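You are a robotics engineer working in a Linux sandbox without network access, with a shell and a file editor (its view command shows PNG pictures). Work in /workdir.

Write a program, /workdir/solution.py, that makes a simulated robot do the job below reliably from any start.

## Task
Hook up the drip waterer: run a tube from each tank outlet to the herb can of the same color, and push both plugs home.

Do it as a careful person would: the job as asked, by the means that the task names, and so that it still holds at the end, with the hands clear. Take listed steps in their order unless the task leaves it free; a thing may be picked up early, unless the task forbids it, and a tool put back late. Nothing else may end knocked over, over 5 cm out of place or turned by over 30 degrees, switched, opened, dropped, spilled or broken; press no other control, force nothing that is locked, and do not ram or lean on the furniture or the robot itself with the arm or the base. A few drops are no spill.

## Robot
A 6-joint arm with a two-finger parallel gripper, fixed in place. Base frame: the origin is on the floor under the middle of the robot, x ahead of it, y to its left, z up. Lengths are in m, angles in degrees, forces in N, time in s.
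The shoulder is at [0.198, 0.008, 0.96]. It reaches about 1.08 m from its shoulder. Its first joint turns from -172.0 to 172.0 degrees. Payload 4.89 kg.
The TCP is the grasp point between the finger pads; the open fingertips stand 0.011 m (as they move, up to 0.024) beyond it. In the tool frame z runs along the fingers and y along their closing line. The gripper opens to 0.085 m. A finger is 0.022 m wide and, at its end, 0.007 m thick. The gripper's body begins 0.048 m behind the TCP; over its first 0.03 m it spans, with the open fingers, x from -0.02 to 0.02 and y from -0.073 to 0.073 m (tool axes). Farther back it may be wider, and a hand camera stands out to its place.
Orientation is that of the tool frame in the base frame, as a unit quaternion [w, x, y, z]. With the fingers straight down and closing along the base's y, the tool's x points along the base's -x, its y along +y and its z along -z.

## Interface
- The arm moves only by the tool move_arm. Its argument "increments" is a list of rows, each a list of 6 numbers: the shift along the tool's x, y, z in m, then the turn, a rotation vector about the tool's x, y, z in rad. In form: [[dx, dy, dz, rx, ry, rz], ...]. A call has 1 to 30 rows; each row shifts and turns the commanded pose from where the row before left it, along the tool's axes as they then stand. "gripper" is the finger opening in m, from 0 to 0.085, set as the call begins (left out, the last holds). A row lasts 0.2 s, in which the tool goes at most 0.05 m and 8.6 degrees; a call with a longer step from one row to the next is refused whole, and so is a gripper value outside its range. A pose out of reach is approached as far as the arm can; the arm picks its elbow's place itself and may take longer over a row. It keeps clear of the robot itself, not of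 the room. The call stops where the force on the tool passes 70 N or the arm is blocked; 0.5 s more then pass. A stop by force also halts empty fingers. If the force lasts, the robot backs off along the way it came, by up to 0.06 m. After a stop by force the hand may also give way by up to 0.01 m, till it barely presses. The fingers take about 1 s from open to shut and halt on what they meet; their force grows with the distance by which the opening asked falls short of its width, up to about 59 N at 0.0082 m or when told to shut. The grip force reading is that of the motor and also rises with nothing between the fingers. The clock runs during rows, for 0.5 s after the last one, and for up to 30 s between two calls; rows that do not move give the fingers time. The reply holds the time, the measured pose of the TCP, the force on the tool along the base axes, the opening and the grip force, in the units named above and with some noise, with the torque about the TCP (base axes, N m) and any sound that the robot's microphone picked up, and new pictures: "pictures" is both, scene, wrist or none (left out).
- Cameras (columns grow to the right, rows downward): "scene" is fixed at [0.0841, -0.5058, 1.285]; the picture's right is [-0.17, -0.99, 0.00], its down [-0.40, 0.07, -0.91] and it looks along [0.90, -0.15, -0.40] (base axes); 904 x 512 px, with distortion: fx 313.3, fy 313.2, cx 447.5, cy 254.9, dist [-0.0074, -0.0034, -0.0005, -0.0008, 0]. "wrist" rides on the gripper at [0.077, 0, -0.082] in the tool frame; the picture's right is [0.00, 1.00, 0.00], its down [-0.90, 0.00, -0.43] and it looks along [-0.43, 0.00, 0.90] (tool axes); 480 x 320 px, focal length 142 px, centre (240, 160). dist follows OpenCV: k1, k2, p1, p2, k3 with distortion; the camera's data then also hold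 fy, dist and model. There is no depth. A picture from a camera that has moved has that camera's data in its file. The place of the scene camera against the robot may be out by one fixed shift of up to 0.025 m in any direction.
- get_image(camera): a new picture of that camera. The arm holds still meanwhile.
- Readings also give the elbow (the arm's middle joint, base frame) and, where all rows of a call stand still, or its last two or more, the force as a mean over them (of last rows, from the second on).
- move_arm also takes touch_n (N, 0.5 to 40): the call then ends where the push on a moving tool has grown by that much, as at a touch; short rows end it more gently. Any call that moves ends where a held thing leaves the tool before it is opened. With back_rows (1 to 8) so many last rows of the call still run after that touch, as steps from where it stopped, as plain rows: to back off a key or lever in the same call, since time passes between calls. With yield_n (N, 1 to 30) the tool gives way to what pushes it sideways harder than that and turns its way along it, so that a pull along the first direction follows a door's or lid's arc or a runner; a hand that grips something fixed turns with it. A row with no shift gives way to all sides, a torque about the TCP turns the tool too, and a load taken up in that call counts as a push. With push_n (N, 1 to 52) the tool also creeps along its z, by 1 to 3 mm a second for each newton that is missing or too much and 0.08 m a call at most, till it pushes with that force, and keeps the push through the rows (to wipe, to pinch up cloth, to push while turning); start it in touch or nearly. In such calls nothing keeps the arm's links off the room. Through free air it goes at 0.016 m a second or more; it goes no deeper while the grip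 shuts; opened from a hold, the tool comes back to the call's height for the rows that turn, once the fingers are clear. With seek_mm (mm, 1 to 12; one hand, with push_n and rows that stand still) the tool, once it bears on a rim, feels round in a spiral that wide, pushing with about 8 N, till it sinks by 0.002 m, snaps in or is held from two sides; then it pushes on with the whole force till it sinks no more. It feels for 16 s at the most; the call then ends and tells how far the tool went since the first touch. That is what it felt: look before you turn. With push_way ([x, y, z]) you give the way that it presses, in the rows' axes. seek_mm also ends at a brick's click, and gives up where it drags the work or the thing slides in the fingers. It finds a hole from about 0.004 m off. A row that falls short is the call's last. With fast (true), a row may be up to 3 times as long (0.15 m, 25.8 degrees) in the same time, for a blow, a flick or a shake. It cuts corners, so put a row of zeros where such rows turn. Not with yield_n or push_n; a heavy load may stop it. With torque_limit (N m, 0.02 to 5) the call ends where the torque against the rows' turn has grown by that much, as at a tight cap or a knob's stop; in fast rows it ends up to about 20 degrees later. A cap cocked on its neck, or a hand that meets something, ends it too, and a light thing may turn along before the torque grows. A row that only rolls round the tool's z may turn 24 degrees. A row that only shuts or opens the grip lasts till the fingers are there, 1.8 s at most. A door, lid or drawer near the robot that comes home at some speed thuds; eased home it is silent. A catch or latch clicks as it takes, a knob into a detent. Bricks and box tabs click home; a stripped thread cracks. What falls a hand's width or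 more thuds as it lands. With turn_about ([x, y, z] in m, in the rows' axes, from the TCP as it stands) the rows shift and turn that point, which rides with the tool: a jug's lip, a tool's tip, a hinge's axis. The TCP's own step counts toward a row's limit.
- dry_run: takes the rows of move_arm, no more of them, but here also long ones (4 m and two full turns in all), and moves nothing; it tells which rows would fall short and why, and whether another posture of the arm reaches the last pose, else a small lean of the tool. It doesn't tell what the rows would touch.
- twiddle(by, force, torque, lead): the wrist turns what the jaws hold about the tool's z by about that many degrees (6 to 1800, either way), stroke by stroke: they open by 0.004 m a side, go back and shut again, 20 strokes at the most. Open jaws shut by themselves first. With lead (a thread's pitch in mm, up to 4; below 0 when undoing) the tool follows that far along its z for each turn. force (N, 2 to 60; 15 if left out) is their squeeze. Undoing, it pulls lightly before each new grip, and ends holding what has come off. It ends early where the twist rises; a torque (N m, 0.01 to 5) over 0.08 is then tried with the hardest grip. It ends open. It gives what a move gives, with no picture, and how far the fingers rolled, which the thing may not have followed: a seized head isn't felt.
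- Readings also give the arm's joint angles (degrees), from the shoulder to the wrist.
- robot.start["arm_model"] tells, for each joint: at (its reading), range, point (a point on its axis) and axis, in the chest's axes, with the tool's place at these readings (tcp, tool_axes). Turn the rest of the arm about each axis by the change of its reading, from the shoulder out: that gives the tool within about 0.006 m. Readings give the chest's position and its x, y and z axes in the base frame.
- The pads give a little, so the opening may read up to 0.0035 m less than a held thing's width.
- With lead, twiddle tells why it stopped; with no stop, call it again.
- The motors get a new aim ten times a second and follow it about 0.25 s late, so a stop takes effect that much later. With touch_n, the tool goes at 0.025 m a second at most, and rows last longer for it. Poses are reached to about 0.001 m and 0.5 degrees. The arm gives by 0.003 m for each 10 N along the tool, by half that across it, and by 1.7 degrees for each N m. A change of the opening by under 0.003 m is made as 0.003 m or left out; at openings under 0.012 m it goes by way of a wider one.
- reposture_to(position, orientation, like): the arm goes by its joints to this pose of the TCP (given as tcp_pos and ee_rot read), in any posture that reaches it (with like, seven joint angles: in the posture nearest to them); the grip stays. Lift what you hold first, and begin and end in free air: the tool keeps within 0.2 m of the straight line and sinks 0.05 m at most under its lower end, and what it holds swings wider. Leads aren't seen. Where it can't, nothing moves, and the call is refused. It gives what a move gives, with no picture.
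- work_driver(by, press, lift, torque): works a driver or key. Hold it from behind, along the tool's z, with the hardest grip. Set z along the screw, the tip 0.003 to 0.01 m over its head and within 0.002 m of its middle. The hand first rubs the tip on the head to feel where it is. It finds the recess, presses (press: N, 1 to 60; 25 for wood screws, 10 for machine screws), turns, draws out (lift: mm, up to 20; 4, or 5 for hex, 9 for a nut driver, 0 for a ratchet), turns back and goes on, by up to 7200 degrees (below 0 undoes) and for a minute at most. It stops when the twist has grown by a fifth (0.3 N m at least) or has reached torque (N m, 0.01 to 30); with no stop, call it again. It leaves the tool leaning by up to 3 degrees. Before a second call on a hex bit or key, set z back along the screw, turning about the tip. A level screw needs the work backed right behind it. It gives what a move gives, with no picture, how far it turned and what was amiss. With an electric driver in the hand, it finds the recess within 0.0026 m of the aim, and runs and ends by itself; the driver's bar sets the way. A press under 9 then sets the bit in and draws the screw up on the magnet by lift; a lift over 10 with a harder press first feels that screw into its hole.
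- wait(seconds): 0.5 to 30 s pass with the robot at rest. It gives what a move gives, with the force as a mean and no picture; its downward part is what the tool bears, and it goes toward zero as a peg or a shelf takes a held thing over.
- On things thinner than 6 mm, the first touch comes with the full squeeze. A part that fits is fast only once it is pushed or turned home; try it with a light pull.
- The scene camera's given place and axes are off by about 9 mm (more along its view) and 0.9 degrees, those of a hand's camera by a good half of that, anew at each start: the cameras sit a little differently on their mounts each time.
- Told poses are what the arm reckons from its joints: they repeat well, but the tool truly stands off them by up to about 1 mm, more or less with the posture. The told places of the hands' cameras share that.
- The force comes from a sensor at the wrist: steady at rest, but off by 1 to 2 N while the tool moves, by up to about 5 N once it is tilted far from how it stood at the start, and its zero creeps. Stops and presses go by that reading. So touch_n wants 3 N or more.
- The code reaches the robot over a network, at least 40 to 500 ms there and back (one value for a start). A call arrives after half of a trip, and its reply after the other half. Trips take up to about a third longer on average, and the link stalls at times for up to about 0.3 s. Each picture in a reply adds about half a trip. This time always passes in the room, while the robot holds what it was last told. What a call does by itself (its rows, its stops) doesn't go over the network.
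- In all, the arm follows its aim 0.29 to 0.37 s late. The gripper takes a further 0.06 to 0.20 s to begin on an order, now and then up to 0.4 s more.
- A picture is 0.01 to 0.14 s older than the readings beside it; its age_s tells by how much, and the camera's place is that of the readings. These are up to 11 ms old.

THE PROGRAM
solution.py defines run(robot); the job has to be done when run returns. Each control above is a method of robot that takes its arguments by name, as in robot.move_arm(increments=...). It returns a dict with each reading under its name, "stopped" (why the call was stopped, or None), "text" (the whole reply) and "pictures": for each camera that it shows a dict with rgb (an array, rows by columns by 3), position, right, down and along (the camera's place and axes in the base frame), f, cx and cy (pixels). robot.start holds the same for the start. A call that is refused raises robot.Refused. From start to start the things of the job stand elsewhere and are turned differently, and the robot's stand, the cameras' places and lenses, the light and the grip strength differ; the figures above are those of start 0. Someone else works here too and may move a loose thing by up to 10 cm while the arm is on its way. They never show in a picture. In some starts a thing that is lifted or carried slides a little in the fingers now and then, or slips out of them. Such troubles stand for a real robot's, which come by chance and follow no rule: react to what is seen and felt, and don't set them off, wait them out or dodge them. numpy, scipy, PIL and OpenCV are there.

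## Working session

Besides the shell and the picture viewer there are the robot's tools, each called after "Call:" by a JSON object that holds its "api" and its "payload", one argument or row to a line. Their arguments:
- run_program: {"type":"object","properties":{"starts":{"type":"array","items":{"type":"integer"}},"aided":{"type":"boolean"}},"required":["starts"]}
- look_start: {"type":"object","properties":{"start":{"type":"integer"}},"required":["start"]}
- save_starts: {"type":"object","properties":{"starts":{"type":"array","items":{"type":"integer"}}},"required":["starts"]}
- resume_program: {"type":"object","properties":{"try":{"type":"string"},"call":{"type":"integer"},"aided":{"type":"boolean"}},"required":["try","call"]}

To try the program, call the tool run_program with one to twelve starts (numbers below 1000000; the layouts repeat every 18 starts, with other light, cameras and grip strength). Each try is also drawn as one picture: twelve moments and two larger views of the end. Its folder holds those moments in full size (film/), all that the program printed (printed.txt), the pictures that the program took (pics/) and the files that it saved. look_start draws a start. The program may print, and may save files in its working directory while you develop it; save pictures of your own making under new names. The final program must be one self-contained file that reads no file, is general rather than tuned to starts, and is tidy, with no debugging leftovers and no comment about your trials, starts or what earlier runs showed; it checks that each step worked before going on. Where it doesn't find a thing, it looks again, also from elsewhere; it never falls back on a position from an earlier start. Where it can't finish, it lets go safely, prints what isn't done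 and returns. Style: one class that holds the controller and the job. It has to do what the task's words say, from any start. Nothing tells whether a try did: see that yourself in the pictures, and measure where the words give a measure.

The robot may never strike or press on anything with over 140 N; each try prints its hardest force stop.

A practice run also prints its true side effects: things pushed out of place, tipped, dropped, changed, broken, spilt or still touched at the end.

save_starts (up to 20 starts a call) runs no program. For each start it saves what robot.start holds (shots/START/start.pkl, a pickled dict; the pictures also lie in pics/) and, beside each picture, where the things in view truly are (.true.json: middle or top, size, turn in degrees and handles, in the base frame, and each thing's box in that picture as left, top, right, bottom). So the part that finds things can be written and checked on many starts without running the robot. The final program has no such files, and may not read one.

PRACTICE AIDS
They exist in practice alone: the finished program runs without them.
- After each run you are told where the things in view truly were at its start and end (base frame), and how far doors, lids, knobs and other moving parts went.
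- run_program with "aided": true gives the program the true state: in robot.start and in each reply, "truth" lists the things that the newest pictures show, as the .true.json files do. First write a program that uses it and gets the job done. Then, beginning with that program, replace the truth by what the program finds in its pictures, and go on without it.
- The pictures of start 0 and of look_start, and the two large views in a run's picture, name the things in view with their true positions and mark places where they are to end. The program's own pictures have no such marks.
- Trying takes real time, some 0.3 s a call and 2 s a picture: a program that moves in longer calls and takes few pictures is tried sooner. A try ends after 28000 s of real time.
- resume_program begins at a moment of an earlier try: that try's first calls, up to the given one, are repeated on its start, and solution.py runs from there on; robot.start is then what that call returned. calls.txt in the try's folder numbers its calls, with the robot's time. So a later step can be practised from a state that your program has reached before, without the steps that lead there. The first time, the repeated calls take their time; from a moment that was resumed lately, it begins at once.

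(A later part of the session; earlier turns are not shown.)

```bash
cd /workdir && sed -n 520,880p solution.py
```

```text
        self.frame = self.pose = None
        return False

    # Reading the table top

    def develop(self, view):
        """Adds to a view how teal each pixel is, how much it is like a thin dark line, and where that can be told."""
        ahead, right = np.meshgrid(np.arange(-0.26, -0.02, 0.01), np.arange(-0.36, 0.37, 0.01))
        seen = self.sample(view, self.spot(ahead, right, 0)).reshape(-1, 3)
        seen = seen[seen.min(1) > max(0.6 * np.percentile(seen.min(1), 98), 20)]
        white = np.median(seen, 0) if len(seen) > 20 else np.percentile(view.rgb, 85, axis=(0, 1))
        rgb = view.rgb / np.float32(white)
        red, green, blue = np.moveaxis(cv2.GaussianBlur(rgb, (0, 0), 0.5), -1, 0)
        chroma = np.minimum(green, blue) - red - 1.2 * np.abs(green - blue)
        view.teal = np.float32(np.clip(chroma / (0.26 * np.maximum(green, 0.55)) - 0.15, 0, 1))
        shade = rgb.max(-1)
        hand = np.uint8(shade < 0.42)
        hand[:len(hand) // 2 + 10] = 0
        _, labels = cv2.connectedComponents(cv2.morphologyEx(hand, cv2.MORPH_OPEN, np.ones((7, 7), np.uint8)))
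        hidden = np.isin(labels, labels[-1][labels[-1] > 0])
        view.open = cv2.erode(np.float32(~hidden), np.ones((5, 5), np.uint8))
        flat = cv2.GaussianBlur(self.lay_flat(view, shade, 0.0), (0, 0), 1.0)
        flat = cv2.morphologyEx(flat, cv2.MORPH_CLOSE, np.ones((13, 13), np.uint8))
        ground = cv2.warpPerspective(flat, self.map_to_picture(view, 0.0), shade.shape[::-1])
        view.lit = view.open * np.float32(ground > 0.42)
        view.dark = np.float32(np.clip((ground - shade) / np.maximum(0.75 * ground - 0.15, 0.25), 0, 1)) * view.lit
        return view

    @staticmethod
    def map_grid():
        return np.meshgrid(*(np.arange(low, high, CELL) for low, high in zip(MAP_FROM, MAP_TO)), indexing="ij")

    @staticmethod
    def read(layer, places):
        """A map's values at places (ahead, right), or those of a stack of maps at (ahead, right, up)."""
        places = np.asarray(places)
        corner, cell = np.r_[MAP_FROM, LEVELS[0]][:layer.ndim], [CELL, CELL, LEVEL_STEP][:layer.ndim]
        index = (places.reshape(-1, layer.ndim) - corner) / cell
        return ndimage.map_coordinates(layer, index.T, order=1, mode="nearest").reshape(places.shape[:-1])

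    def map_to_picture(self, view, up):
        pos, axes = self.camera(view)
        lens = np.array([[view.f, 0, view.centre[0]], [0, view.f, view.centre[1]], [0, 0, 1]])
        return lens @ axes.T @ np.column_stack([*(CELL * self.waterer_axes().T[1::-1]), self.spot(*MAP_FROM, up) - pos])

    def lay_flat(self, view, image, up):
        """A view's image as a map of the level that lies this far over the table."""
        size = tuple(np.int32(np.ceil((MAP_TO - MAP_FROM) / CELL))[::-1])
        return cv2.warpPerspective(image, self.map_to_picture(view, up), size,
                                   flags=cv2.INTER_LINEAR | cv2.WARP_INVERSE_MAP)

    def weigh(self, views):
        """Adds to each view how sharply it shows each cell of the map, or that the waterer hides it."""
        grid = np.stack([*self.map_grid(), np.full_like(self.map_grid()[0], PLUG_RADIUS)], -1)
        beside = np.abs(grid[..., RIGHT]) > RAIL_HALF
        for view in views:
            eye = self.local(self.camera(view)[0])
            view.sharp = np.float32((0.25 * eye[HEIGHT] / np.sum((grid - eye) ** 2, -1)) ** 3)
            for box in BODY:
                spans = (np.array(box)[:, None] - eye) / (grid[beside] - eye)
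                enters, leaves = spans.min(0).max(-1), spans.max(0).min(-1)
                view.sharp[beside] *= (enters > leaves) | (enters > 1) | (leaves < 0)

    def blend(self, views, image, mask, up, unseen=0.0):
        """What the views agree on for one level: their images laid flat, each counting as much as it is sharp."""
        total, weight = 1e-4 * unseen, 1e-4
        for view in views:
            share = view.sharp * (self.lay_flat(view, mask(view), up) > 0.99)
            total, weight = total + share * self.lay_flat(view, image(view), up), weight + share
        return total / weight

    def measure_table(self, views):
        """Where the table's top ends before the waterer and to its sides."""
        ahead, right = self.map_grid()
        top = self.blend(views, lambda view: view.rgb.min(-1), lambda view: view.open, 0.0)
        top = ndimage.grey_closing(top, size=27)

        def extent(profile, ticks, inside):
            inside = np.searchsorted(ticks, inside)
            zones, _ = ndimage.label(profile >= 0.6 * profile[inside])
            return ticks[zones == zones[inside]][[0, -1]]

        front, _ = extent(np.median(top[:, np.abs(right[0]) < RAIL_HALF], 1), ahead[:, 0], AISLE)
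        sides = extent(np.median(top[(ahead[:, 0] >= front) & (ahead[:, 0] < -0.04)], 0), right[0], 0)
        return Rec(front=front, left=max(sides[0], -WORK_HALF), right=min(sides[1], WORK_HALF))

    def plug_fit(self, teal, dark, places, turns):
        """How well a plug fits at each place and heading: a teal body, with a dark tip before and a tube behind it."""
        along, across = self.unit(turns), self.unit(turns + np.pi / 2)

        def mean(layer, lengthwise, sideways):
            return np.mean([self.read(layer, places[:, None] + u * along + v * across)
                            for u in lengthwise for v in sideways], 0)

        body = mean(teal, (-0.009, -0.003, 0.003, 0.009), (-0.005, 0, 0.005))
        collar, tube = mean(dark, (-0.016, -0.019), (-0.002, 0.002)), mean(dark, (-0.024, -0.029, -0.034, -0.039), (0,))
        tip, past_tip = mean(dark, (0.018,), (0,)), mean(dark, (0.028, 0.033), (0,))
        wider, longer = mean(teal, (-0.006, 0.006), (-0.012, 0.012)), mean(teal, (-0.017, 0.019), (-0.004, 0.004))
        return body + 0.35 * collar + 0.3 * tube + 0.15 * tip - 0.1 * past_tip - 0.15 * wider - 0.3 * longer

    def find_plugs(self, views):
        """The plugs that lie about, on the table or on top of others; each rules out the fits that overlap it."""
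        ahead, right = self.map_grid()
        on_table = ((ahead < -0.006) | (np.abs(right) > RAIL_HALF + 0.005)) & (np.abs(right) < WORK_HALF + 0.01)
        seated = (ahead > -0.025) & np.any([np.abs(right - self.seat(socket)[RIGHT]) < 0.015
                                            for socket in self.filled if socket < SOCKETS], 0)
        turns = rad(np.arange(0, 360, 6))
        along, across = self.unit(turns), self.unit(turns + np.pi / 2)
        centres, fits = [], []
        for up in PLUG_RADIUS + np.array([0] if len(views) == 1 else [0, 0.005, 0.011, 0.018]):
            teal = self.blend(views, lambda view: view.teal, lambda view: view.open, up)
            dark = self.blend(views, lambda view: view.dark, lambda view: view.open, up)
            core = (cv2.blur(teal, (5, 5)) > 0.6) & on_table & ~(seated & (up > 0.015))
            places = np.stack([ahead[core], right[core]], -1)
            centres.append(np.c_[places, np.full(len(places), up)])
            fits.append(self.plug_fit(teal, dark, places, turns) - 10 * (up - PLUG_RADIUS))
        centres, fit = np.concatenate(centres), np.concatenate(fits)
        centres, ups = centres[:, :2], centres[:, 2]
        plugs = []
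        while fit.size and fit.max() > 0.85 and len(plugs) < 2 * SOCKETS - len(self.filled):
            i, k = np.unravel_index(np.argmax(fit), fit.shape)
            near = (np.linalg.norm(centres - centres[i], axis=1) < 0.006) & (ups == ups[i])
            share = np.where(near[:, None] & (along @ along[k] > 0.95), np.maximum(fit - fit[i, k] + 0.08, 0), 0)
            way = share.sum(0) @ along
            plugs.append(Rec(at=share.sum(1) @ centres / share.sum(), turn=np.arctan2(way[1], way[0]), up=ups[i]))
            eye = np.average([self.local(self.camera(view)[0]) for view in views], 0,
                             [self.read(view.sharp, centres[i]) for view in views])
            slant = (ups - ups[i])[:, None] * (centres[i] - eye[:2]) / eye[2]
            for reach in (-0.005, 0, 0.005):
                offset = (centres + slant)[:, None] + reach * along - centres[i]
                fit[np.hypot(np.maximum(np.abs(offset @ along[k]) - 0.006, 0), offset @ across[k]) < 0.0115] = 0
        return plugs

    def follow(self, chart, plug):
        """Follows the tube from a plug to a little past its middle, in all likely ways at once.

        Gives, for each step, the states (ahead, right, up, heading, length, cost) and the state before each.
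        """
        bends, climbs = map(np.ravel, np.meshgrid(rad([0, -5, 5, -11, 11, -18, 18, -27, 27]), [0, -0.002, 0.002]))
        tail = plug.at - PLUG_HALF * self.unit(plug.turn)
        state = np.array([[*(tail + side * self.unit(plug.turn + np.pi / 2)), plug.up + lift, plug.turn + np.pi, 0,
                           (side / 0.003) ** 2 + (lift / 0.005) ** 2]
                          for side in (-0.002, 0, 0.002) for lift in (-0.004, -0.002, 0, 0.002, 0.004, 0.008)])
        history = [(state, np.zeros(len(state), int))]
        for n in range(1, int((TUBE_LENGTH / 2 + 0.04) / STRIDE)):
            parent = np.repeat(np.arange(len(state)), len(bends))
            bend, climb = np.tile(bends, len(state)), np.tile(climbs, len(state))
            state = state[parent]
            state[:, 3] += bend
            state[:, :2] += STRIDE * self.unit(state[:, 3])
            state[:, 2] += climb
            state[:, 4] += np.hypot(STRIDE, climb)
            supple = rad(14 + 16 * np.exp(-((state[:, 4] - TUBE_LENGTH / 2) / 0.035) ** 2))
            state[:, 5] += (self.read(chart, state[:, :3]) * min(n / 4, 1) + (bend / supple) ** 2 + 100 * np.abs(climb)
                            + 10 * (state[:, 2] < 0.001))
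            order = np.argsort(state[:, 5])[:6000]
            cells = (np.round(state[order, :3] / [CELL, CELL, 0.004]) @ [1e9, 1e6, 1e3]
                     + np.round(state[order, 3] / rad(8)) % 360)
            keep = order[np.sort(np.unique(cells, return_index=True)[1])[:700]]
            state = state[keep]
            history.append((state, parent[keep]))
        return history

    def trace_tubes(self, chart, plugs):
        """For two plugs that may share a tube, how unlikely that is and its course; for each plug, its first bit."""
        histories = [self.follow(chart, plug) for plug in plugs]
        half = round(TUBE_LENGTH / 2 / STRIDE)

        def meeting_point(state, side):
            return np.c_[state[:, :3] / 0.004, side * self.unit(state[:, 3]) / rad(25),
                         side * (state[:, 4] - TUBE_LENGTH / 2) / 0.012, np.sqrt(state[:, 5]) * (side > 0)]

        def course(history, n, i):
            places = []
            for state, parents in history[n::-1]:
                places.append(state[i, :3])
                i = parents[i]
            return np.array(places)

        routes = {}
        for i, history in enumerate(histories):
            names = [(n, k) for n in range(half - 10, len(history)) for k in range(len(history[n][0]))]
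            tree = cKDTree(meeting_point(np.concatenate([state for state, _ in history[half - 10:]]), 1))
            for j, other in enumerate(histories):
                state = other[half - 1][0]
                apart, found = tree.query(meeting_point(state, -1), distance_upper_bound=np.sqrt(2 * ALONE))
                k = np.argmin(apart ** 2 + state[:, 5])
                cost = apart[k] ** 2 + state[k, 5]
                if i != j and cost < routes.get((i, j), (2 * ALONE,))[0]:
                    way = np.concatenate([course(history, *names[found[k]])[::-1], course(other, half - 1, k)[1:]])
                    routes[i, j], routes[j, i] = (cost, way), (cost, way[::-1])
        stubs = [course(history, half - 10, 0)[::-1] for history in histories]
        return {pair: route for pair, route in routes.items() if pair[0] < pair[1]}, stubs

    @staticmethod
    def pair_up(count, routes):
        """The likely ways to pair the plugs, best first, as (cost, pairs). No two tubes can share a stretch."""
        def shared(one, other):
            return max(np.sum(cdist(one * [1, 1, 0.6], other * [1, 1, 0.6]).min(1) < 0.0025) - 4, 0) * 0.8

        clash = {(p, q): shared(routes[p][1], routes[q][1]) for p in routes for q in routes if p[0] < q[0]}
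        ways = [(0.0, [], tuple(range(count)))]
        least = [min([ALONE] + [cost / 2 for pair, (cost, _) in routes.items() if i in pair]) for i in range(count)]
        for first in range(count):
            grown = [way for way in ways if first not in way[2]]
            for cost, pairs, left in ways:
                if first in left:
                    grown.append((cost + ALONE, pairs, left[1:]))
                    grown += [(cost + routes[first, other][0] + sum(clash[pair, (first, other)] for pair in pairs),
                               pairs + [(first, other)], tuple(k for k in left[1:] if k != other))
                              for other in left if (first, other) in routes]
            ways = sorted(grown, key=lambda way: way[0] + sum(least[k] for k in way[2]))[:400]
        return [way[:2] for way in ways]

    def measure_heights(self, views, course):
        """Sets a course's heights to those at which the views agree best on the dark line."""
        way = np.gradient(ndimage.gaussian_filter1d(course[:, :2], 1.5, axis=0, mode="nearest"), axis=0)
        normal = np.c_[self.unit(np.arctan2(way[:, 1], way[:, 0]) + np.pi / 2), np.zeros(len(way))]
        lifts, sides = np.arange(-0.006, 0.0061, 0.0005), np.arange(-0.007, 0.0071, 0.001)
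        sight = course - self.local(np.mean([self.camera(view)[0] for view in views], 0))
        sight[:, 1] = 0
        points = (course[:, None, None] + lifts[:, None, None] * (sight / sight[:, 2:])[:, None, None]
                  + sides[:, None] * normal[:, None, None])
        world = self.spot(*np.moveaxis(points.reshape(len(course), -1, 3), -1, 0))
        darks = np.array([self.sample(view, world, view.dark) for view in views])
        weights = np.array([self.read(view.sharp, course[:, :2]) * self.sample(view, world, view.lit).min(1)
                            for view in views])[..., None] + 1e-9
        mean = (weights * darks).sum(0) / weights.sum(0)
        misfit = (weights * (darks - mean) ** 2).sum(0).reshape(points.shape[:-1]).sum(-1)
        misfit = ndimage.gaussian_filter1d(misfit, 2.0, axis=0, mode="nearest") + 2e-3 * (lifts / 0.003) ** 2
        return course + lifts[np.argmin(misfit, 1)][:, None] * sight / sight[:, 2:]

    @staticmethod
    def crossings(one, other):
        """By how much one line lies higher than the other, at each place where they cross."""
        apart = cdist(one[:, :2], other[:, :2])
        zones, count = ndimage.label(apart < 0.006)

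        def height(line, middle, gaps):
            near = slice(max(middle - 9, 0), middle + 10)
            return np.average(line[near, HEIGHT], weights=(gaps[near] > 0.006) + 0.05)

        rises = []
        for zone in range(1, count + 1):
            i, j = np.int32(ndimage.center_of_mass(zones == zone))
            heights = height(one, i, apart.min(1)), height(other, j, apart.min(0))
            if apart[zones == zone].min() < 0.003 and max(heights) > 0.004:
                rises.append(heights[0] - heights[1])
        return rises

    def same_place(self, plug, other):
        return np.linalg.norm(plug.at - other.at) < 0.005 and abs(self.wrap(plug.turn - other.turn)) < rad(10)

    def join_plugs(self, views, plugs, routes):
        """Gives each plug its partner, its tube's course, the doubt about that and the odds against other partners."""
        ways = self.pair_up(len(plugs), routes)
        total, pairs = ways[0]
        for i, plug in enumerate(plugs):
            plug.odds = [(other, min([cost - total for cost, way in ways if (min(i, j), max(i, j)) in way] + [25]))
                         for j, other in enumerate(plugs) if j != i]
        for i, j in pairs:
            doubt = max([np.exp((total - cost) / 6) for cost, way in ways if (i, j) not in way] + [0])
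            course = self.measure_heights(views, routes[i, j][1])
            for one, other, way in ((i, j, course), (j, i, course[::-1])):
                plugs[one].partner, plugs[one].course, plugs[one].doubt = plugs[other], way, doubt
        return [[plugs[i], plugs[j]] for i, j in pairs] + [[plug] for plug in plugs if plug.partner is None]

    def tube_with(self, ends):
        """The tube with these plugs, as one line from tip to tip. Notes for each plug whether its leg lies on top."""
        axes = [[[*(end.at + u * self.unit(end.turn)), end.up] for u in np.arange(0.02, -0.02, -STRIDE)]
                for end in ends]
        tube = Rec(ends=ends, line=np.concatenate([axes[0], ends[0].course] + [axis[::-1] for axis in axes[1:]]))
        for end, line in zip(ends, (tube.line, tube.line[::-1])):
            end.tube = tube
            end.over_partner = sum(self.crossings(line[:42], line[::-1][:42])) if end.partner else 0.0
        return tube

    def read_table(self, views, can):
        """The loose plugs and their tubes. The plug in the given can's socket, if any, takes part too."""
        self.weigh(views)
        self.table = self.table or self.measure_table(views)
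        loose = self.find_plugs(views)
        seated = None if can is None else Rec(at=self.seat(can)[:2], turn=0.0, up=RAIL_HEIGHT)
        plugs = [seated] + loose if seated else loose
        chart = np.stack([self.blend(views, lambda view: np.minimum(2.5 * (1 - view.dark) ** 2, 2.5 - 2 * view.teal),
                                     lambda view: view.lit, up, unseen=0.7) for up in LEVELS], -1)
        routes, stubs = self.trace_tubes(chart, plugs)
        for (i, j), (cost, course) in routes.items():
            if plugs[i] is seated:
                cost += sum(odds for other, odds in self.strangers if self.same_place(other, plugs[j]))
            else:
                cost += 25 * max(np.linalg.norm(plugs[i].at - plugs[j].at) - 0.05, 0)
            routes[i, j] = cost, course
        for plug, stub in zip(plugs, stubs):
            plug.partner, plug.course, plug.doubt = None, stub, 1.0
        tubes = [self.tube_with(ends) for ends in self.join_plugs(views, plugs, routes)]
        for tube in tubes:
            tube.lies_under = [other for other in tubes if other is not tube
                               for rise in self.crossings(tube.line, other.line) if rise < 0.0015]
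        dark = self.blend(views, lambda view: view.dark, lambda view: view.lit, TUBE_RADIUS + 0.001)
        return Rec(loose=loose, seated=seated, tubes=tubes, dark=dark, views=views)

    def sweep(self, stops):
        """Pictures of the table from these stops (ahead, right, up, tilt), beginning on the hand's side."""
        self.to_aisle(0.15)
        views = []
        for ahead, right, up, tilt in stops[::1 if self.pose[RIGHT] < 0 else -1]:
            pose = self.within_reach(np.array([ahead, right, up, 0, rad(tilt), 0]))
            if pose[AHEAD] < AISLE + 0.02 or abs(pose[RIGHT]) > RAIL_HALF + 0.085:
                way = [self.changed(end, ahead=AISLE) for end in (self.pose, pose) if end[AHEAD] > AISLE + 0.02]
                reply = self.travel(*way, pose, step=0.04, rest=2, gripper=0.016, pictures="wrist")
                views.append(self.develop(self.view_after(reply)))
        self.to_aisle()
        return views

    def look_over_table(self, can=None):
        """Reads the table top; where a plug or its partner is missing, it looks again from elsewhere."""
        left, right = ([(0.06, side * 0.335, 0.17, 0)] if side in self.flanks else [] for side in (-1, 1))
        views = []
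        for again in range(2 if self.puzzled else 4):
            views = views + self.sweep(CLOSER_STOPS) if again % 2 else self.sweep(left + TABLE_STOPS + right)
            scene = self.read_table(views, can)
            self.puzzled = sum(plug.partner is not None for plug in scene.loose) < 2 * SOCKETS - len(self.filled)
            if not self.puzzled:
                break
        self.flanks = {np.sign(plug.at[RIGHT]) for plug in scene.loose
                       if plug.at[AHEAD] > -0.03 and abs(plug.at[RIGHT]) > RAIL_HALF}
        return scene

    def measure_plug(self, view, middle, pitches):
        """Fits the outline of a plug that points ahead and should be at this place.

        Gives how well it fits, its pitch, and how far it is off across the line of sight, with that direction.
        """
        ahead, side = self.waterer_axes().T[:2]
        centre = self.spot(*middle)
        eye, _ = self.camera(view)
        distance = np.linalg.norm(centre - eye)
        sight = (centre - eye) / distance
        across = np.cross(side, sight) / np.linalg.norm(np.cross(side, sight))
        side_on = np.cross(sight, across)
        cell = 0.0004
        patch = self.sample(view, centre + np.arange(-75, 76)[:, None, None] * cell * across
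                            + np.arange(-45, 46)[None, :, None] * cell * side_on)
        grey = np.median((patch / np.maximum(patch.mean(-1, keepdims=True), 1))[:, np.r_[:20, -20:0]].reshape(-1, 3), 0)
        red, green, blue = np.moveaxis(patch[:, 22:-22] / np.float32(np.clip(grey, 0.85, 1.15)), -1, 0)
        chroma = np.minimum(green, blue) - red - 0.7 * np.abs(green - blue)
        teal = np.clip(chroma / max(np.percentile(chroma[:, 12:-12], 80), 10), 0, 1)
        rim = self.unit(np.arange(16) * np.pi / 8)
        fits = []
        for pitch in pitches:
            axis = ahead * np.cos(pitch) + UP * np.sin(pitch)
            outline = np.zeros((101, 39), np.float32)
            for ends, radius, paint in ((PLUG_BODY, PLUG_RADIUS + 0.0002, 1), ((-0.024, PLUG_BODY[0]), 0.004, 0)):
                points = np.concatenate([end * axis + radius * rim @ [side, np.cross(axis, side)] for end in ends])
                flat = np.c_[points @ side_on, points @ across] * (distance / (distance + points @ sight))[:, None]
                hull = cv2.convexHull(np.int32(np.round((flat / cell + [19, 50]) * 16)))
                cv2.fillConvexPoly(outline, hull, paint, shift=4)
            match = cv2.matchTemplate(teal, cv2.GaussianBlur(outline, (0, 0), 1.8), cv2.TM_CCOEFF_NORMED).max(1)
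            fits.append((match.max(), pitch, (np.argmax(match) - 25) * cell))
        score, pitch, offset = max(fits)
```

```bash
cd /workdir && sed -n 880,1205p solution.py
```

```text
        score, pitch, offset = max(fits)
        return Rec(score=score, pitch=pitch, offset=offset, way=across @ self.waterer_axes())

    # Room for the hand

    @staticmethod
    def hand_points(opening):
        """Points on the outside of the hand, in the tool's axes."""
        half = opening / 2
        outline = np.array([(FINGER_REACH, -0.011, 0.011, half + FINGER_THICKNESS),
                            (-0.010, -0.011, 0.011, half + 0.014), (-0.028, -0.018, 0.018, half + 0.032),
                            (-0.060, -0.02, 0.02, 0.066), (-0.068, -0.04, 0.095, 0.05), (-0.100, -0.07, 0.095, 0.045),
                            (-0.140, -0.07, 0.06, 0.045), (-0.240, -0.05, 0.05, 0.05)])
        depths = np.r_[np.arange(FINGER_REACH, -0.07, -0.006), np.arange(-0.07, -0.24, -0.015)]
        front, back, side = (np.interp(-depths, -outline[:, 0], outline[:, k])[:, None, None] for k in (1, 2, 3))
        x = front + (back - front) * np.linspace(0, 1, 4)[:, None]
        y = side * np.linspace(-1, 1, 5)
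        return np.stack(np.broadcast_arrays(x, y, depths[:, None, None]), -1).reshape(-1, 3)

    def clearance(self, pose, opening, apart_from=None):
        """How far the hand stays from the waterer and from the plugs that are home."""
        pos, axes = self.tool_at(pose)
        points = self.local(pos + self.hand_points(opening) @ axes.T)[:, None]
        boxes = BODY + [(self.seat(socket) - [0.03, 0.008, 0.008], self.seat(socket) + [0.01, 0.008, 0.008])
                        for socket in self.filled - {apart_from}]
        low, high = np.moveaxis(np.array(boxes, float), 1, 0)
        return np.linalg.norm(np.maximum(np.maximum(low - points, points - high), 0), axis=-1).min()

    def footprint(self, at, turn, inner, outer, lengthwise):
        """Points on the table in two strips that run along this heading, on either side of a place."""
        across = np.linspace(inner, outer, 5)
        return (at + np.linspace(*lengthwise, 9)[:, None, None] * self.unit(turn)
                + np.r_[-across, across][:, None] * self.unit(turn + np.pi / 2)).reshape(-1, 2)

    def from_plugs(self, points, plugs):
        """How far the nearest of these points is from the skin of these plugs."""
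        least = 1.0
        for plug in plugs:
            along, across = (np.abs((points - plug.at) @ self.unit(plug.turn + angle)) for angle in (0, np.pi / 2))
            for half, radius in ((PLUG_NOSE + 0.001, PLUG_RADIUS), (PLUG_HALF, 0.0035)):
                outside = np.stack([along - half, across - radius])
                distances = np.linalg.norm(np.maximum(outside, 0), axis=0) + np.minimum(outside.max(0), 0)
                least = min(least, distances.min())
        return least

    @staticmethod
    def from_tubes(points, tubes):
        """How far the nearest of these points is from the skin of these tubes, seen from above."""
        return min([cdist(points, tube.line[:, :2]).min() - TUBE_RADIUS for tube in tubes] + [1.0])

    def from_edge(self, at):
        return min(at[AHEAD] - self.table.front, at[RIGHT] - self.table.left, self.table.right - at[RIGHT])

    def setbacks_at(self, at):
        """How often a grip at this place has failed."""
        return sum(np.linalg.norm(at - place) < 0.012 for place in self.setbacks)

    def hooked_up(self):
        return [can for can, outlet in self.outlet_of.items() if {can, outlet} <= self.filled]

    def arc_spans(self, cans):
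        """For each of these cans, between which places (right) its tube runs when it is hooked up."""
        return [np.sort([self.seat(can)[RIGHT], self.seat(self.outlet_of[can])[RIGHT]]) + [-0.06, 0.06] for can in cans]

    def under_arcs(self, right, other):
        """Whether tubes stand out from the waterer anywhere between these two places."""
        return any(low < max(right, other) and high > min(right, other)
                   for low, high in self.arc_spans(self.filled & set(self.outlet_of)))

    def snags_at(self, pose):
        pos, axes = self.tool_at(pose)
        return self.local(pos + SNAGS @ axes.T)

    def depth_in_arcs(self, pose):
        """How deep the fingers or their knuckles reach into the room that the hooked-up tubes take."""
        snags = self.snags_at(pose)
        return max([min(ahead - ARC_FRONT, ARC_TOP - up, right - low, high - right)
                    for low, high in self.arc_spans(self.hooked_up()) for ahead, right, up in snags] + [0.0])

    def among_arcs(self, at):
        """How deep a place lies where tubes that are hooked up may run low enough to get behind a finger."""
        return max([min(at[AHEAD] + 0.085, 0.11 - abs(at[RIGHT] - self.seat(can)[RIGHT]))
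                    for can in self.hooked_up()] + [-1.0])

    # Choosing what to take and where to put it

    def pinch_risk(self, scene, plug):
        """The risk that the fingers meet something else as they come down beside a plug, and their best opening."""
        plugs = [other for other in scene.loose if other is not plug]
        tubes = [tube for tube in scene.tubes if tube is not plug.tube]
        options = []
        for opening in (0.030, 0.026, 0.022):
            ground = self.footprint(plug.at, plug.turn, 0.0105, opening / 2 + FINGER_THICKNESS, (-0.017, 0.008))
            options.append(((0.030 - opening) * 60 + max(0.003 - self.from_plugs(ground, plugs), 0) * 700
                            + 1.5 * (self.from_tubes(ground, tubes) < 0.001), opening))
        risk, opening = min(options)
        return (risk + 2.5 * self.setbacks_at(plug.at) + np.clip(400 * self.among_arcs(plug.at), 0, 8)
                + 3 * (self.from_tubes(plug.at[None], plug.tube.lies_under) < 0.012)), opening

    def socket_pose(self, socket, tilt, spare=0.015):
        """The hand's pose with a plug home in this socket, rolled as little as the arm's reach allows."""
        for roll in rad([0, -8, 8, -16, 16, -24, 24]):
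            pose = np.r_[self.seat(socket), 0, tilt, roll]
            if self.reachable(pose, spare):
                return pose
        return None

    def plan_grip(self, scene, plug, socket):
        """The least risky way to take a plug off the table so that the hand can bring it to the socket."""
        risk, opening = self.pinch_risk(scene, plug)
        risk += 150 * (plug.up - PLUG_RADIUS)
        best = Rec(risk=np.inf)
        for tilt in rad([18, 12, 24, 30, 35]):
            end = self.socket_pose(socket, tilt)
            for roll in rad([0, -6, 6]):
                pose = np.r_[plug.at, plug.up, plug.turn, tilt, roll]
                if end is not None and self.reachable(pose) and (room := self.clearance(pose, opening)) > 0.004:
                    awkward = abs(tilt - rad(18)) * 3 + abs(roll) * 6 + abs(end[ROLL]) * 2
                    cost = risk + awkward + max(0.012 - room, 0) * 100
                    if cost < best.risk:
                        best = Rec(plug=plug, socket=socket, pose=pose, opening=opening, risk=cost)
                    break
        return best

    def plan_starts(self, scene):
        """The ways to begin the next tube, best first.

        The row of cans fills outward from where it was begun and the tubes keep their order from left to right, so
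        that each one's other plug trails where the hand can get at it.
        """
        done = [socket for socket in self.filled if socket < SOCKETS]
        sockets = [s for s in range(SOCKETS) if s not in done and (not done or s + 1 in done or s - 1 in done)]
        options = []
        for socket in sockets:
            target = self.seat(socket)[RIGHT]
            side = np.sign(socket - np.mean(done)) if done else 0
            for plug in scene.loose:
                other = plug.partner or plug
                lag = other.at[RIGHT] - target
                crowding = min(max(0.085 - (lag * side if done else abs(lag)), 0), max(0.22 - abs(lag), 0))
                rest = [p for p in scene.loose if p.tube is not plug.tube]
                on_left = sum(p.at[RIGHT] < (plug.at[RIGHT] + other.at[RIGHT]) / 2 for p in rest) / 2
                out_of_order = abs(on_left - sum(s not in done for s in range(socket)))
                passed = sum((p.at[RIGHT] - target) * (p.at[RIGHT] - plug.at[RIGHT]) < 0 for p in rest)
                covered = sum(abs(p.at[RIGHT] - target) < 0.05 and p.at[AHEAD] > -0.06 for p in rest)
                outer_plug = (other.at[RIGHT] - plug.at[RIGHT]) * np.sign(lag) < 0
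                off_centre = 0 if done else (socket - SOCKETS // 2) ** 2
                cost = (crowding * 40 + out_of_order * 1.2 + passed * 0.6 + covered * 0.8 + outer_plug * 1.5
                        + off_centre * 0.25 + abs(plug.at[RIGHT] - target) * 4 + plug.doubt
                        + 2 * min(len(plug.tube.lies_under), 2))
                options.append((cost, socket, plug))
        starts = []
        for cost, socket, plug in sorted(options, key=lambda option: option[0])[:12]:
            grip = self.plan_grip(scene, plug, socket)
            starts.append(Rec(plug=plug, grip=grip, wish=cost, cost=cost + grip.risk))
        return sorted(starts, key=lambda start: start.cost)

    def plan_hold(self, scene, plug, wish, farthest=TUBE_LENGTH / 2 - 0.022, flips=(False, True)):
        """Where to take a plug's tube: as near the wished distance behind the plug as there is room for the fingers.

        The hand faces the plug, or away from it when flipped.
        """
        course = plug.course
        others = [tube for tube in scene.tubes if tube is not plug.tube]
        smooth = ndimage.gaussian_filter1d(course, 1.0, axis=0, mode="nearest")
        best = Rec(risk=np.inf)
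        for n in range(3, min(len(course) - 3, int(farthest / STRIDE))):
            at, way = smooth[n, :2], smooth[n - 3] - smooth[n + 3]
            toward = np.arctan2(way[1], way[0])
            up = PLUG_RADIUS - 0.0005 + max(np.median(course[n - 2:n + 3, 2]) - 0.005, 0)
            near = others + [Rec(line=course[np.abs(np.arange(len(course)) - n) > 7])]
            base = (abs(n * STRIDE - wish) * 40 + 40 * (up - PLUG_RADIUS) + 2.5 * self.setbacks_at(at)
                    + np.clip(400 * self.among_arcs(at), 0, 8)
                    + 3 * (1 - self.read(scene.dark, course[n - 1:n + 2, :2]).mean()) * (up < 0.012))
            if base > best.risk or self.from_edge(at) < 0.008:
                continue
            for opening in (0.018, 0.012):
                ground = self.footprint(at, toward, 0.0, opening / 2 + FINGER_THICKNESS, (-FINGER_HALF, FINGER_HALF))
                risk = (base + (0.018 - opening) * 100 + max(0.002 - self.from_plugs(ground, scene.loose), 0) * 1000
                        + min(max(0.002 - self.from_tubes(ground, near), 0) * 900, 4))
                for flipped in flips:
                    turn = self.wrap(toward + np.pi * flipped)
                    pose = np.r_[at + (FINGER_HALF + 0.0045 - PLUG_NOSE) * self.unit(turn), up, turn, 0, 0]
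                    cost = risk + 0.1 * abs(turn)
                    if cost < best.risk and self.reachable(pose) and self.clearance(pose, opening) > 0.006:
                        best = Rec(plug=plug, pose=pose, flipped=flipped, at=at, opening=opening, risk=cost,
                                   behind=PLUG_HALF + n * STRIDE)
        return best

    @staticmethod
    def bend_of(plug):
        return plug.course[min(round(TUBE_LENGTH / 2 / STRIDE), len(plug.course) - 1), :2]

    def swing_way(self, hold, angle, slide):
        """The hand's poses as it swings a leg about the tube's bend: a bit farther than the plug, which lags."""
        bend = self.bend_of(hold.plug)
        arm = hold.pose[:2] - bend
        way = []
        for share in np.linspace(0, 1, 5):
            swung = share * angle * (1.1 + 2 * hold.behind)
            place = bend + min(2 * share, 1) * slide + self.turned(arm, swung)
            turn = np.clip(hold.pose[TURN] + swung, *self.turn_range(hold.pose))
            way.append(self.within_reach(np.r_[place, hold.pose[HEIGHT] + 0.010 + 0.15 * hold.behind, turn, 0, 0]))
        return way

    def bed_cost(self, at, turn, plugs, tubes):
        """How hard a plug would be to take if it lay here, among these plugs and tubes."""
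        pose = np.r_[at, PLUG_RADIUS, turn, rad(18), 0]
        ground = self.footprint(at, turn, 0, 0.025, (-0.03, 0.025))
        crowded = max(0.015 - self.from_plugs(ground, plugs), 0) + max(0.006 - self.from_tubes(ground, tubes), 0)
        cramped = 2 * max(0.025 - self.clearance(pose, 0.03), 0) + np.clip(self.among_arcs(at) + 0.025, 0, 0.05)
        return (crowded * 200 + cramped * 150 + max(-0.18 - at[AHEAD], 0) * 60
                + 20 * (self.from_edge(at) < 0.04) + 20 * (not self.reachable(pose, 0.02)))

    def plan_swing(self, scene, hold, side):
        """How to swing the held leg about the tube's bend, and slide it lengthwise, so that its plug can be taken.

        Of two equal ways, the one toward this side is chosen. The more has been tried in vain, the farther it goes.
        """
        plug, mate = hold.plug, hold.plug.partner
        bend = self.bend_of(plug)
        way = (plug.at - bend) / np.linalg.norm(plug.at - bend)
        anchored = mate is not None and mate is scene.seated
        plugs = [other for other in scene.loose if other.tube is not plug.tube]
        tubes = [tube for tube in scene.tubes if tube is not plug.tube]
        options = []
        for angle in rad([0, -12, 12, -20, 20, -28, 28, -38, 38, -50, 50, -65, 65, -80, 80, -100, 100]):
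            for slide in (0,) if anchored else (0, 0.03, -0.03, -0.06, -0.09):
                at = bend + slide * way + self.turned(plug.at - bend, angle)
                mates = [Rec(at=mate.at + slide * way, turn=mate.turn)] if mate and not anchored else []
                effort = abs(angle) * 1.2 + abs(slide) * 12 - 0.4 * side * np.sign(at[RIGHT] - plug.at[RIGHT])
                too_little = max(min(0.03 + 0.02 * self.in_vain, 0.12) - np.linalg.norm(at - plug.at), 0)
                over_edge = slide < 0 and self.from_edge(bend + slide * way) < -0.02
                cost = self.bed_cost(at, self.wrap(plug.turn + angle), plugs + mates, tubes)
                cost += effort + too_little * 150 + over_edge * 8
                if mate:
                    across = self.turned(mate.at - bend, np.pi / 2) / np.linalg.norm(mate.at - bend)
                    before, after = (hold.at - bend) @ across, (at - bend - slide * way) @ across
                    cost += 12 * (before * np.sign(after) < -0.005) + max(0.06 - abs(after), 0) * 60
                poses = self.swing_way(hold, angle, slide * way)
                depths = [self.depth_in_arcs(pose) for pose in poses]
                options.append(Rec(cost=cost + (max(depths) - depths[0]) * 100, way=poses))
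        return min(options, key=lambda option: option.cost)

    def plan_lift(self, scene):
        """How to take, beside its bend, a loose tube that lies on the one being hooked up, or one on top of that."""
        own = scene.seated.tube
        options = [Rec(risk=np.inf)]
        higher = [top for cover in own.lies_under for top in cover.lies_under]
        for indirect, tubes in enumerate((own.lies_under, higher)):
            for tube in tubes:
                for plug in tube.ends if tube is not own and len(tube.ends) == 2 else []:
                    hold = self.plan_hold(scene, plug, TUBE_LENGTH / 2 - 0.038, flips=[False])
                    hold.risk += 1.5 * indirect + 3 * any(top is not own for top in tube.lies_under)
                    options.append(hold)
        return min(options, key=lambda hold: hold.risk)

    def plan_landing(self, scene, hold):
        """Where to lay a tube held beside its bend, off the one being hooked up: the pose as its plugs touch down."""
        tube, own = hold.plug.tube, scene.seated.tube
        tubes = [other for other in scene.tubes if other is not tube and other is not own]
        plugs = [other for other in scene.loose if other.tube is not tube]
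        side = np.sign(tube.line[:, RIGHT].mean() - scene.seated.at[RIGHT])
        best = Rec(cost=np.inf)
        for turn in rad([0, -30, 30, -60, 60, -90, 90]):
            for at in np.mgrid[-0.075:-0.2:-0.035, -0.34:0.39:0.02].reshape(2, -1).T:
                bend = at - (TUBE_LENGTH / 2 + 0.01) * self.unit(turn)
                if self.from_edge(bend) < 0.015:
                    continue
                body = self.footprint(at, turn, 0, 0.03, (-0.19, 0.02))
                head = self.footprint(at, turn, 0, 0.04, (-0.02, 0.03))
                on_own = max(0.04 - self.from_tubes(body, [own]), 0)
                on_plugs = sum(max(0.08 - np.linalg.norm(other.at - at), 0) for other in plugs)
                on_tubes = sum((self.from_tubes(head, [other]) < 0.004) + 0.7 * (self.from_tubes(body, [other]) < 0.01)
                               for other in tubes)
                in_arcs = (np.clip(self.among_arcs(at) + 0.05, 0, 0.05)
                           + 0.6 * self.depth_in_arcs(np.r_[at - 0.1 * self.unit(turn), 0.02, turn, 0, 0]))
                near_edge = max(self.table.left + 0.07 - bend[RIGHT], bend[RIGHT] + 0.02 - self.table.right, 0)
                cost = (on_own * 200 + on_plugs * 50 + on_tubes + in_arcs * 100 + near_edge * 15 + abs(turn) * 0.5
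                        + abs(at[RIGHT] - scene.seated.at[RIGHT] - side * 0.2) * 4)
                for tilt in rad([-45, -25]):
                    touch = np.r_[at + (0.115 - hold.behind) * self.unit(turn), 0.26, turn, tilt, 0]
                    if cost + tilt * 3 < best.cost and all(map(self.reachable, (touch, np.r_[at, 0, turn, 0, 0]))):
                        best = Rec(cost=cost + tilt * 3, touch=touch)
        return best

    def plan_pull(self, scene, plugs):
        """How to take one of these plugs, or its tube close behind it, whichever way it lies."""
        options = [Rec(risk=np.inf)]
        for plug in plugs:
            hold = self.plan_hold(scene, plug, 0.012, 0.10)
            hold.risk += 2
            options.append(hold)
            risk, opening = self.pinch_risk(scene, plug)
            for flipped in (False, True):
                for tilt in rad([0, 15]):
                    turn = self.wrap(plug.turn + np.pi * flipped)
                    pose = np.r_[plug.at, max(plug.up - 0.003, PLUG_RADIUS), turn, tilt, 0]
                    if self.reachable(pose) and (room := self.clearance(pose, opening)) > 0.004:
                        options.append(Rec(plug=plug, pose=pose, flipped=flipped, opening=opening, behind=0.0,
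                                           risk=risk + tilt + 0.3 * abs(pose[TURN]) + max(0.012 - room, 0) * 100
                                           + max(plug.at[AHEAD] + 0.12, 0) * 10))
        return min(options, key=lambda option: option.risk)

    def plan_lane(self, tubes, flipped, behind):
        """The hand's poses as it draws a hanging tube down along the aisle, plug first and clear of these tubes.

        The tube springs together and rolls its plugs to one side, so the lane keeps as far from the edge as it can.
        """
        points = np.concatenate([tube.line[:, :2] for tube in tubes] + [np.empty((0, 2))])
        spans = self.arc_spans(self.hooked_up())
        size = 1 - behind / TUBE_LENGTH
        options = []
        for heading in rad([-100, -90, -80, 80, 90, 100]):
            along, turn = self.unit(heading), self.wrap(heading + np.pi * flipped)
            for end in np.mgrid[-0.16:-0.07:0.02, -0.34:0.39:0.02].reshape(2, -1).T:
                lane = end - np.linspace(0.37, 0, 10)[:, None] * along
                poses = [np.r_[end - (behind + 0.3 * size * left) * along, 0.04 + size * up, turn, 0, 0]
                         for left, up in ((1, 0.38), (1, 0.31), (0.7, 0.27), (0.4, 0.2), (0.15, 0.1), (0, 0))]
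                near_edge = sum(max(self.table.front + 0.19 - at[AHEAD], 0) + 2 * max(0.06 - self.from_edge(at), 0)
                                for at in (lane[0], end))
                in_arcs = max([min(ahead + 0.01 - ARC_FRONT, right + 0.02 - low, high + 0.02 - right)
                               for ahead, right in lane for low, high in spans] + [0])
                crowding = np.clip((0.12 - cdist(points, lane).min(1)) / 0.08, 0, 1).sum() / 50
                too_far = not (self.reachable(poses[0], 0.03) and self.reachable(poses[-1], 0.03))
                cost = near_edge * 40 + in_arcs * 150 + self.depth_in_arcs(poses[-1]) * 20 + crowding + too_far * 20
```

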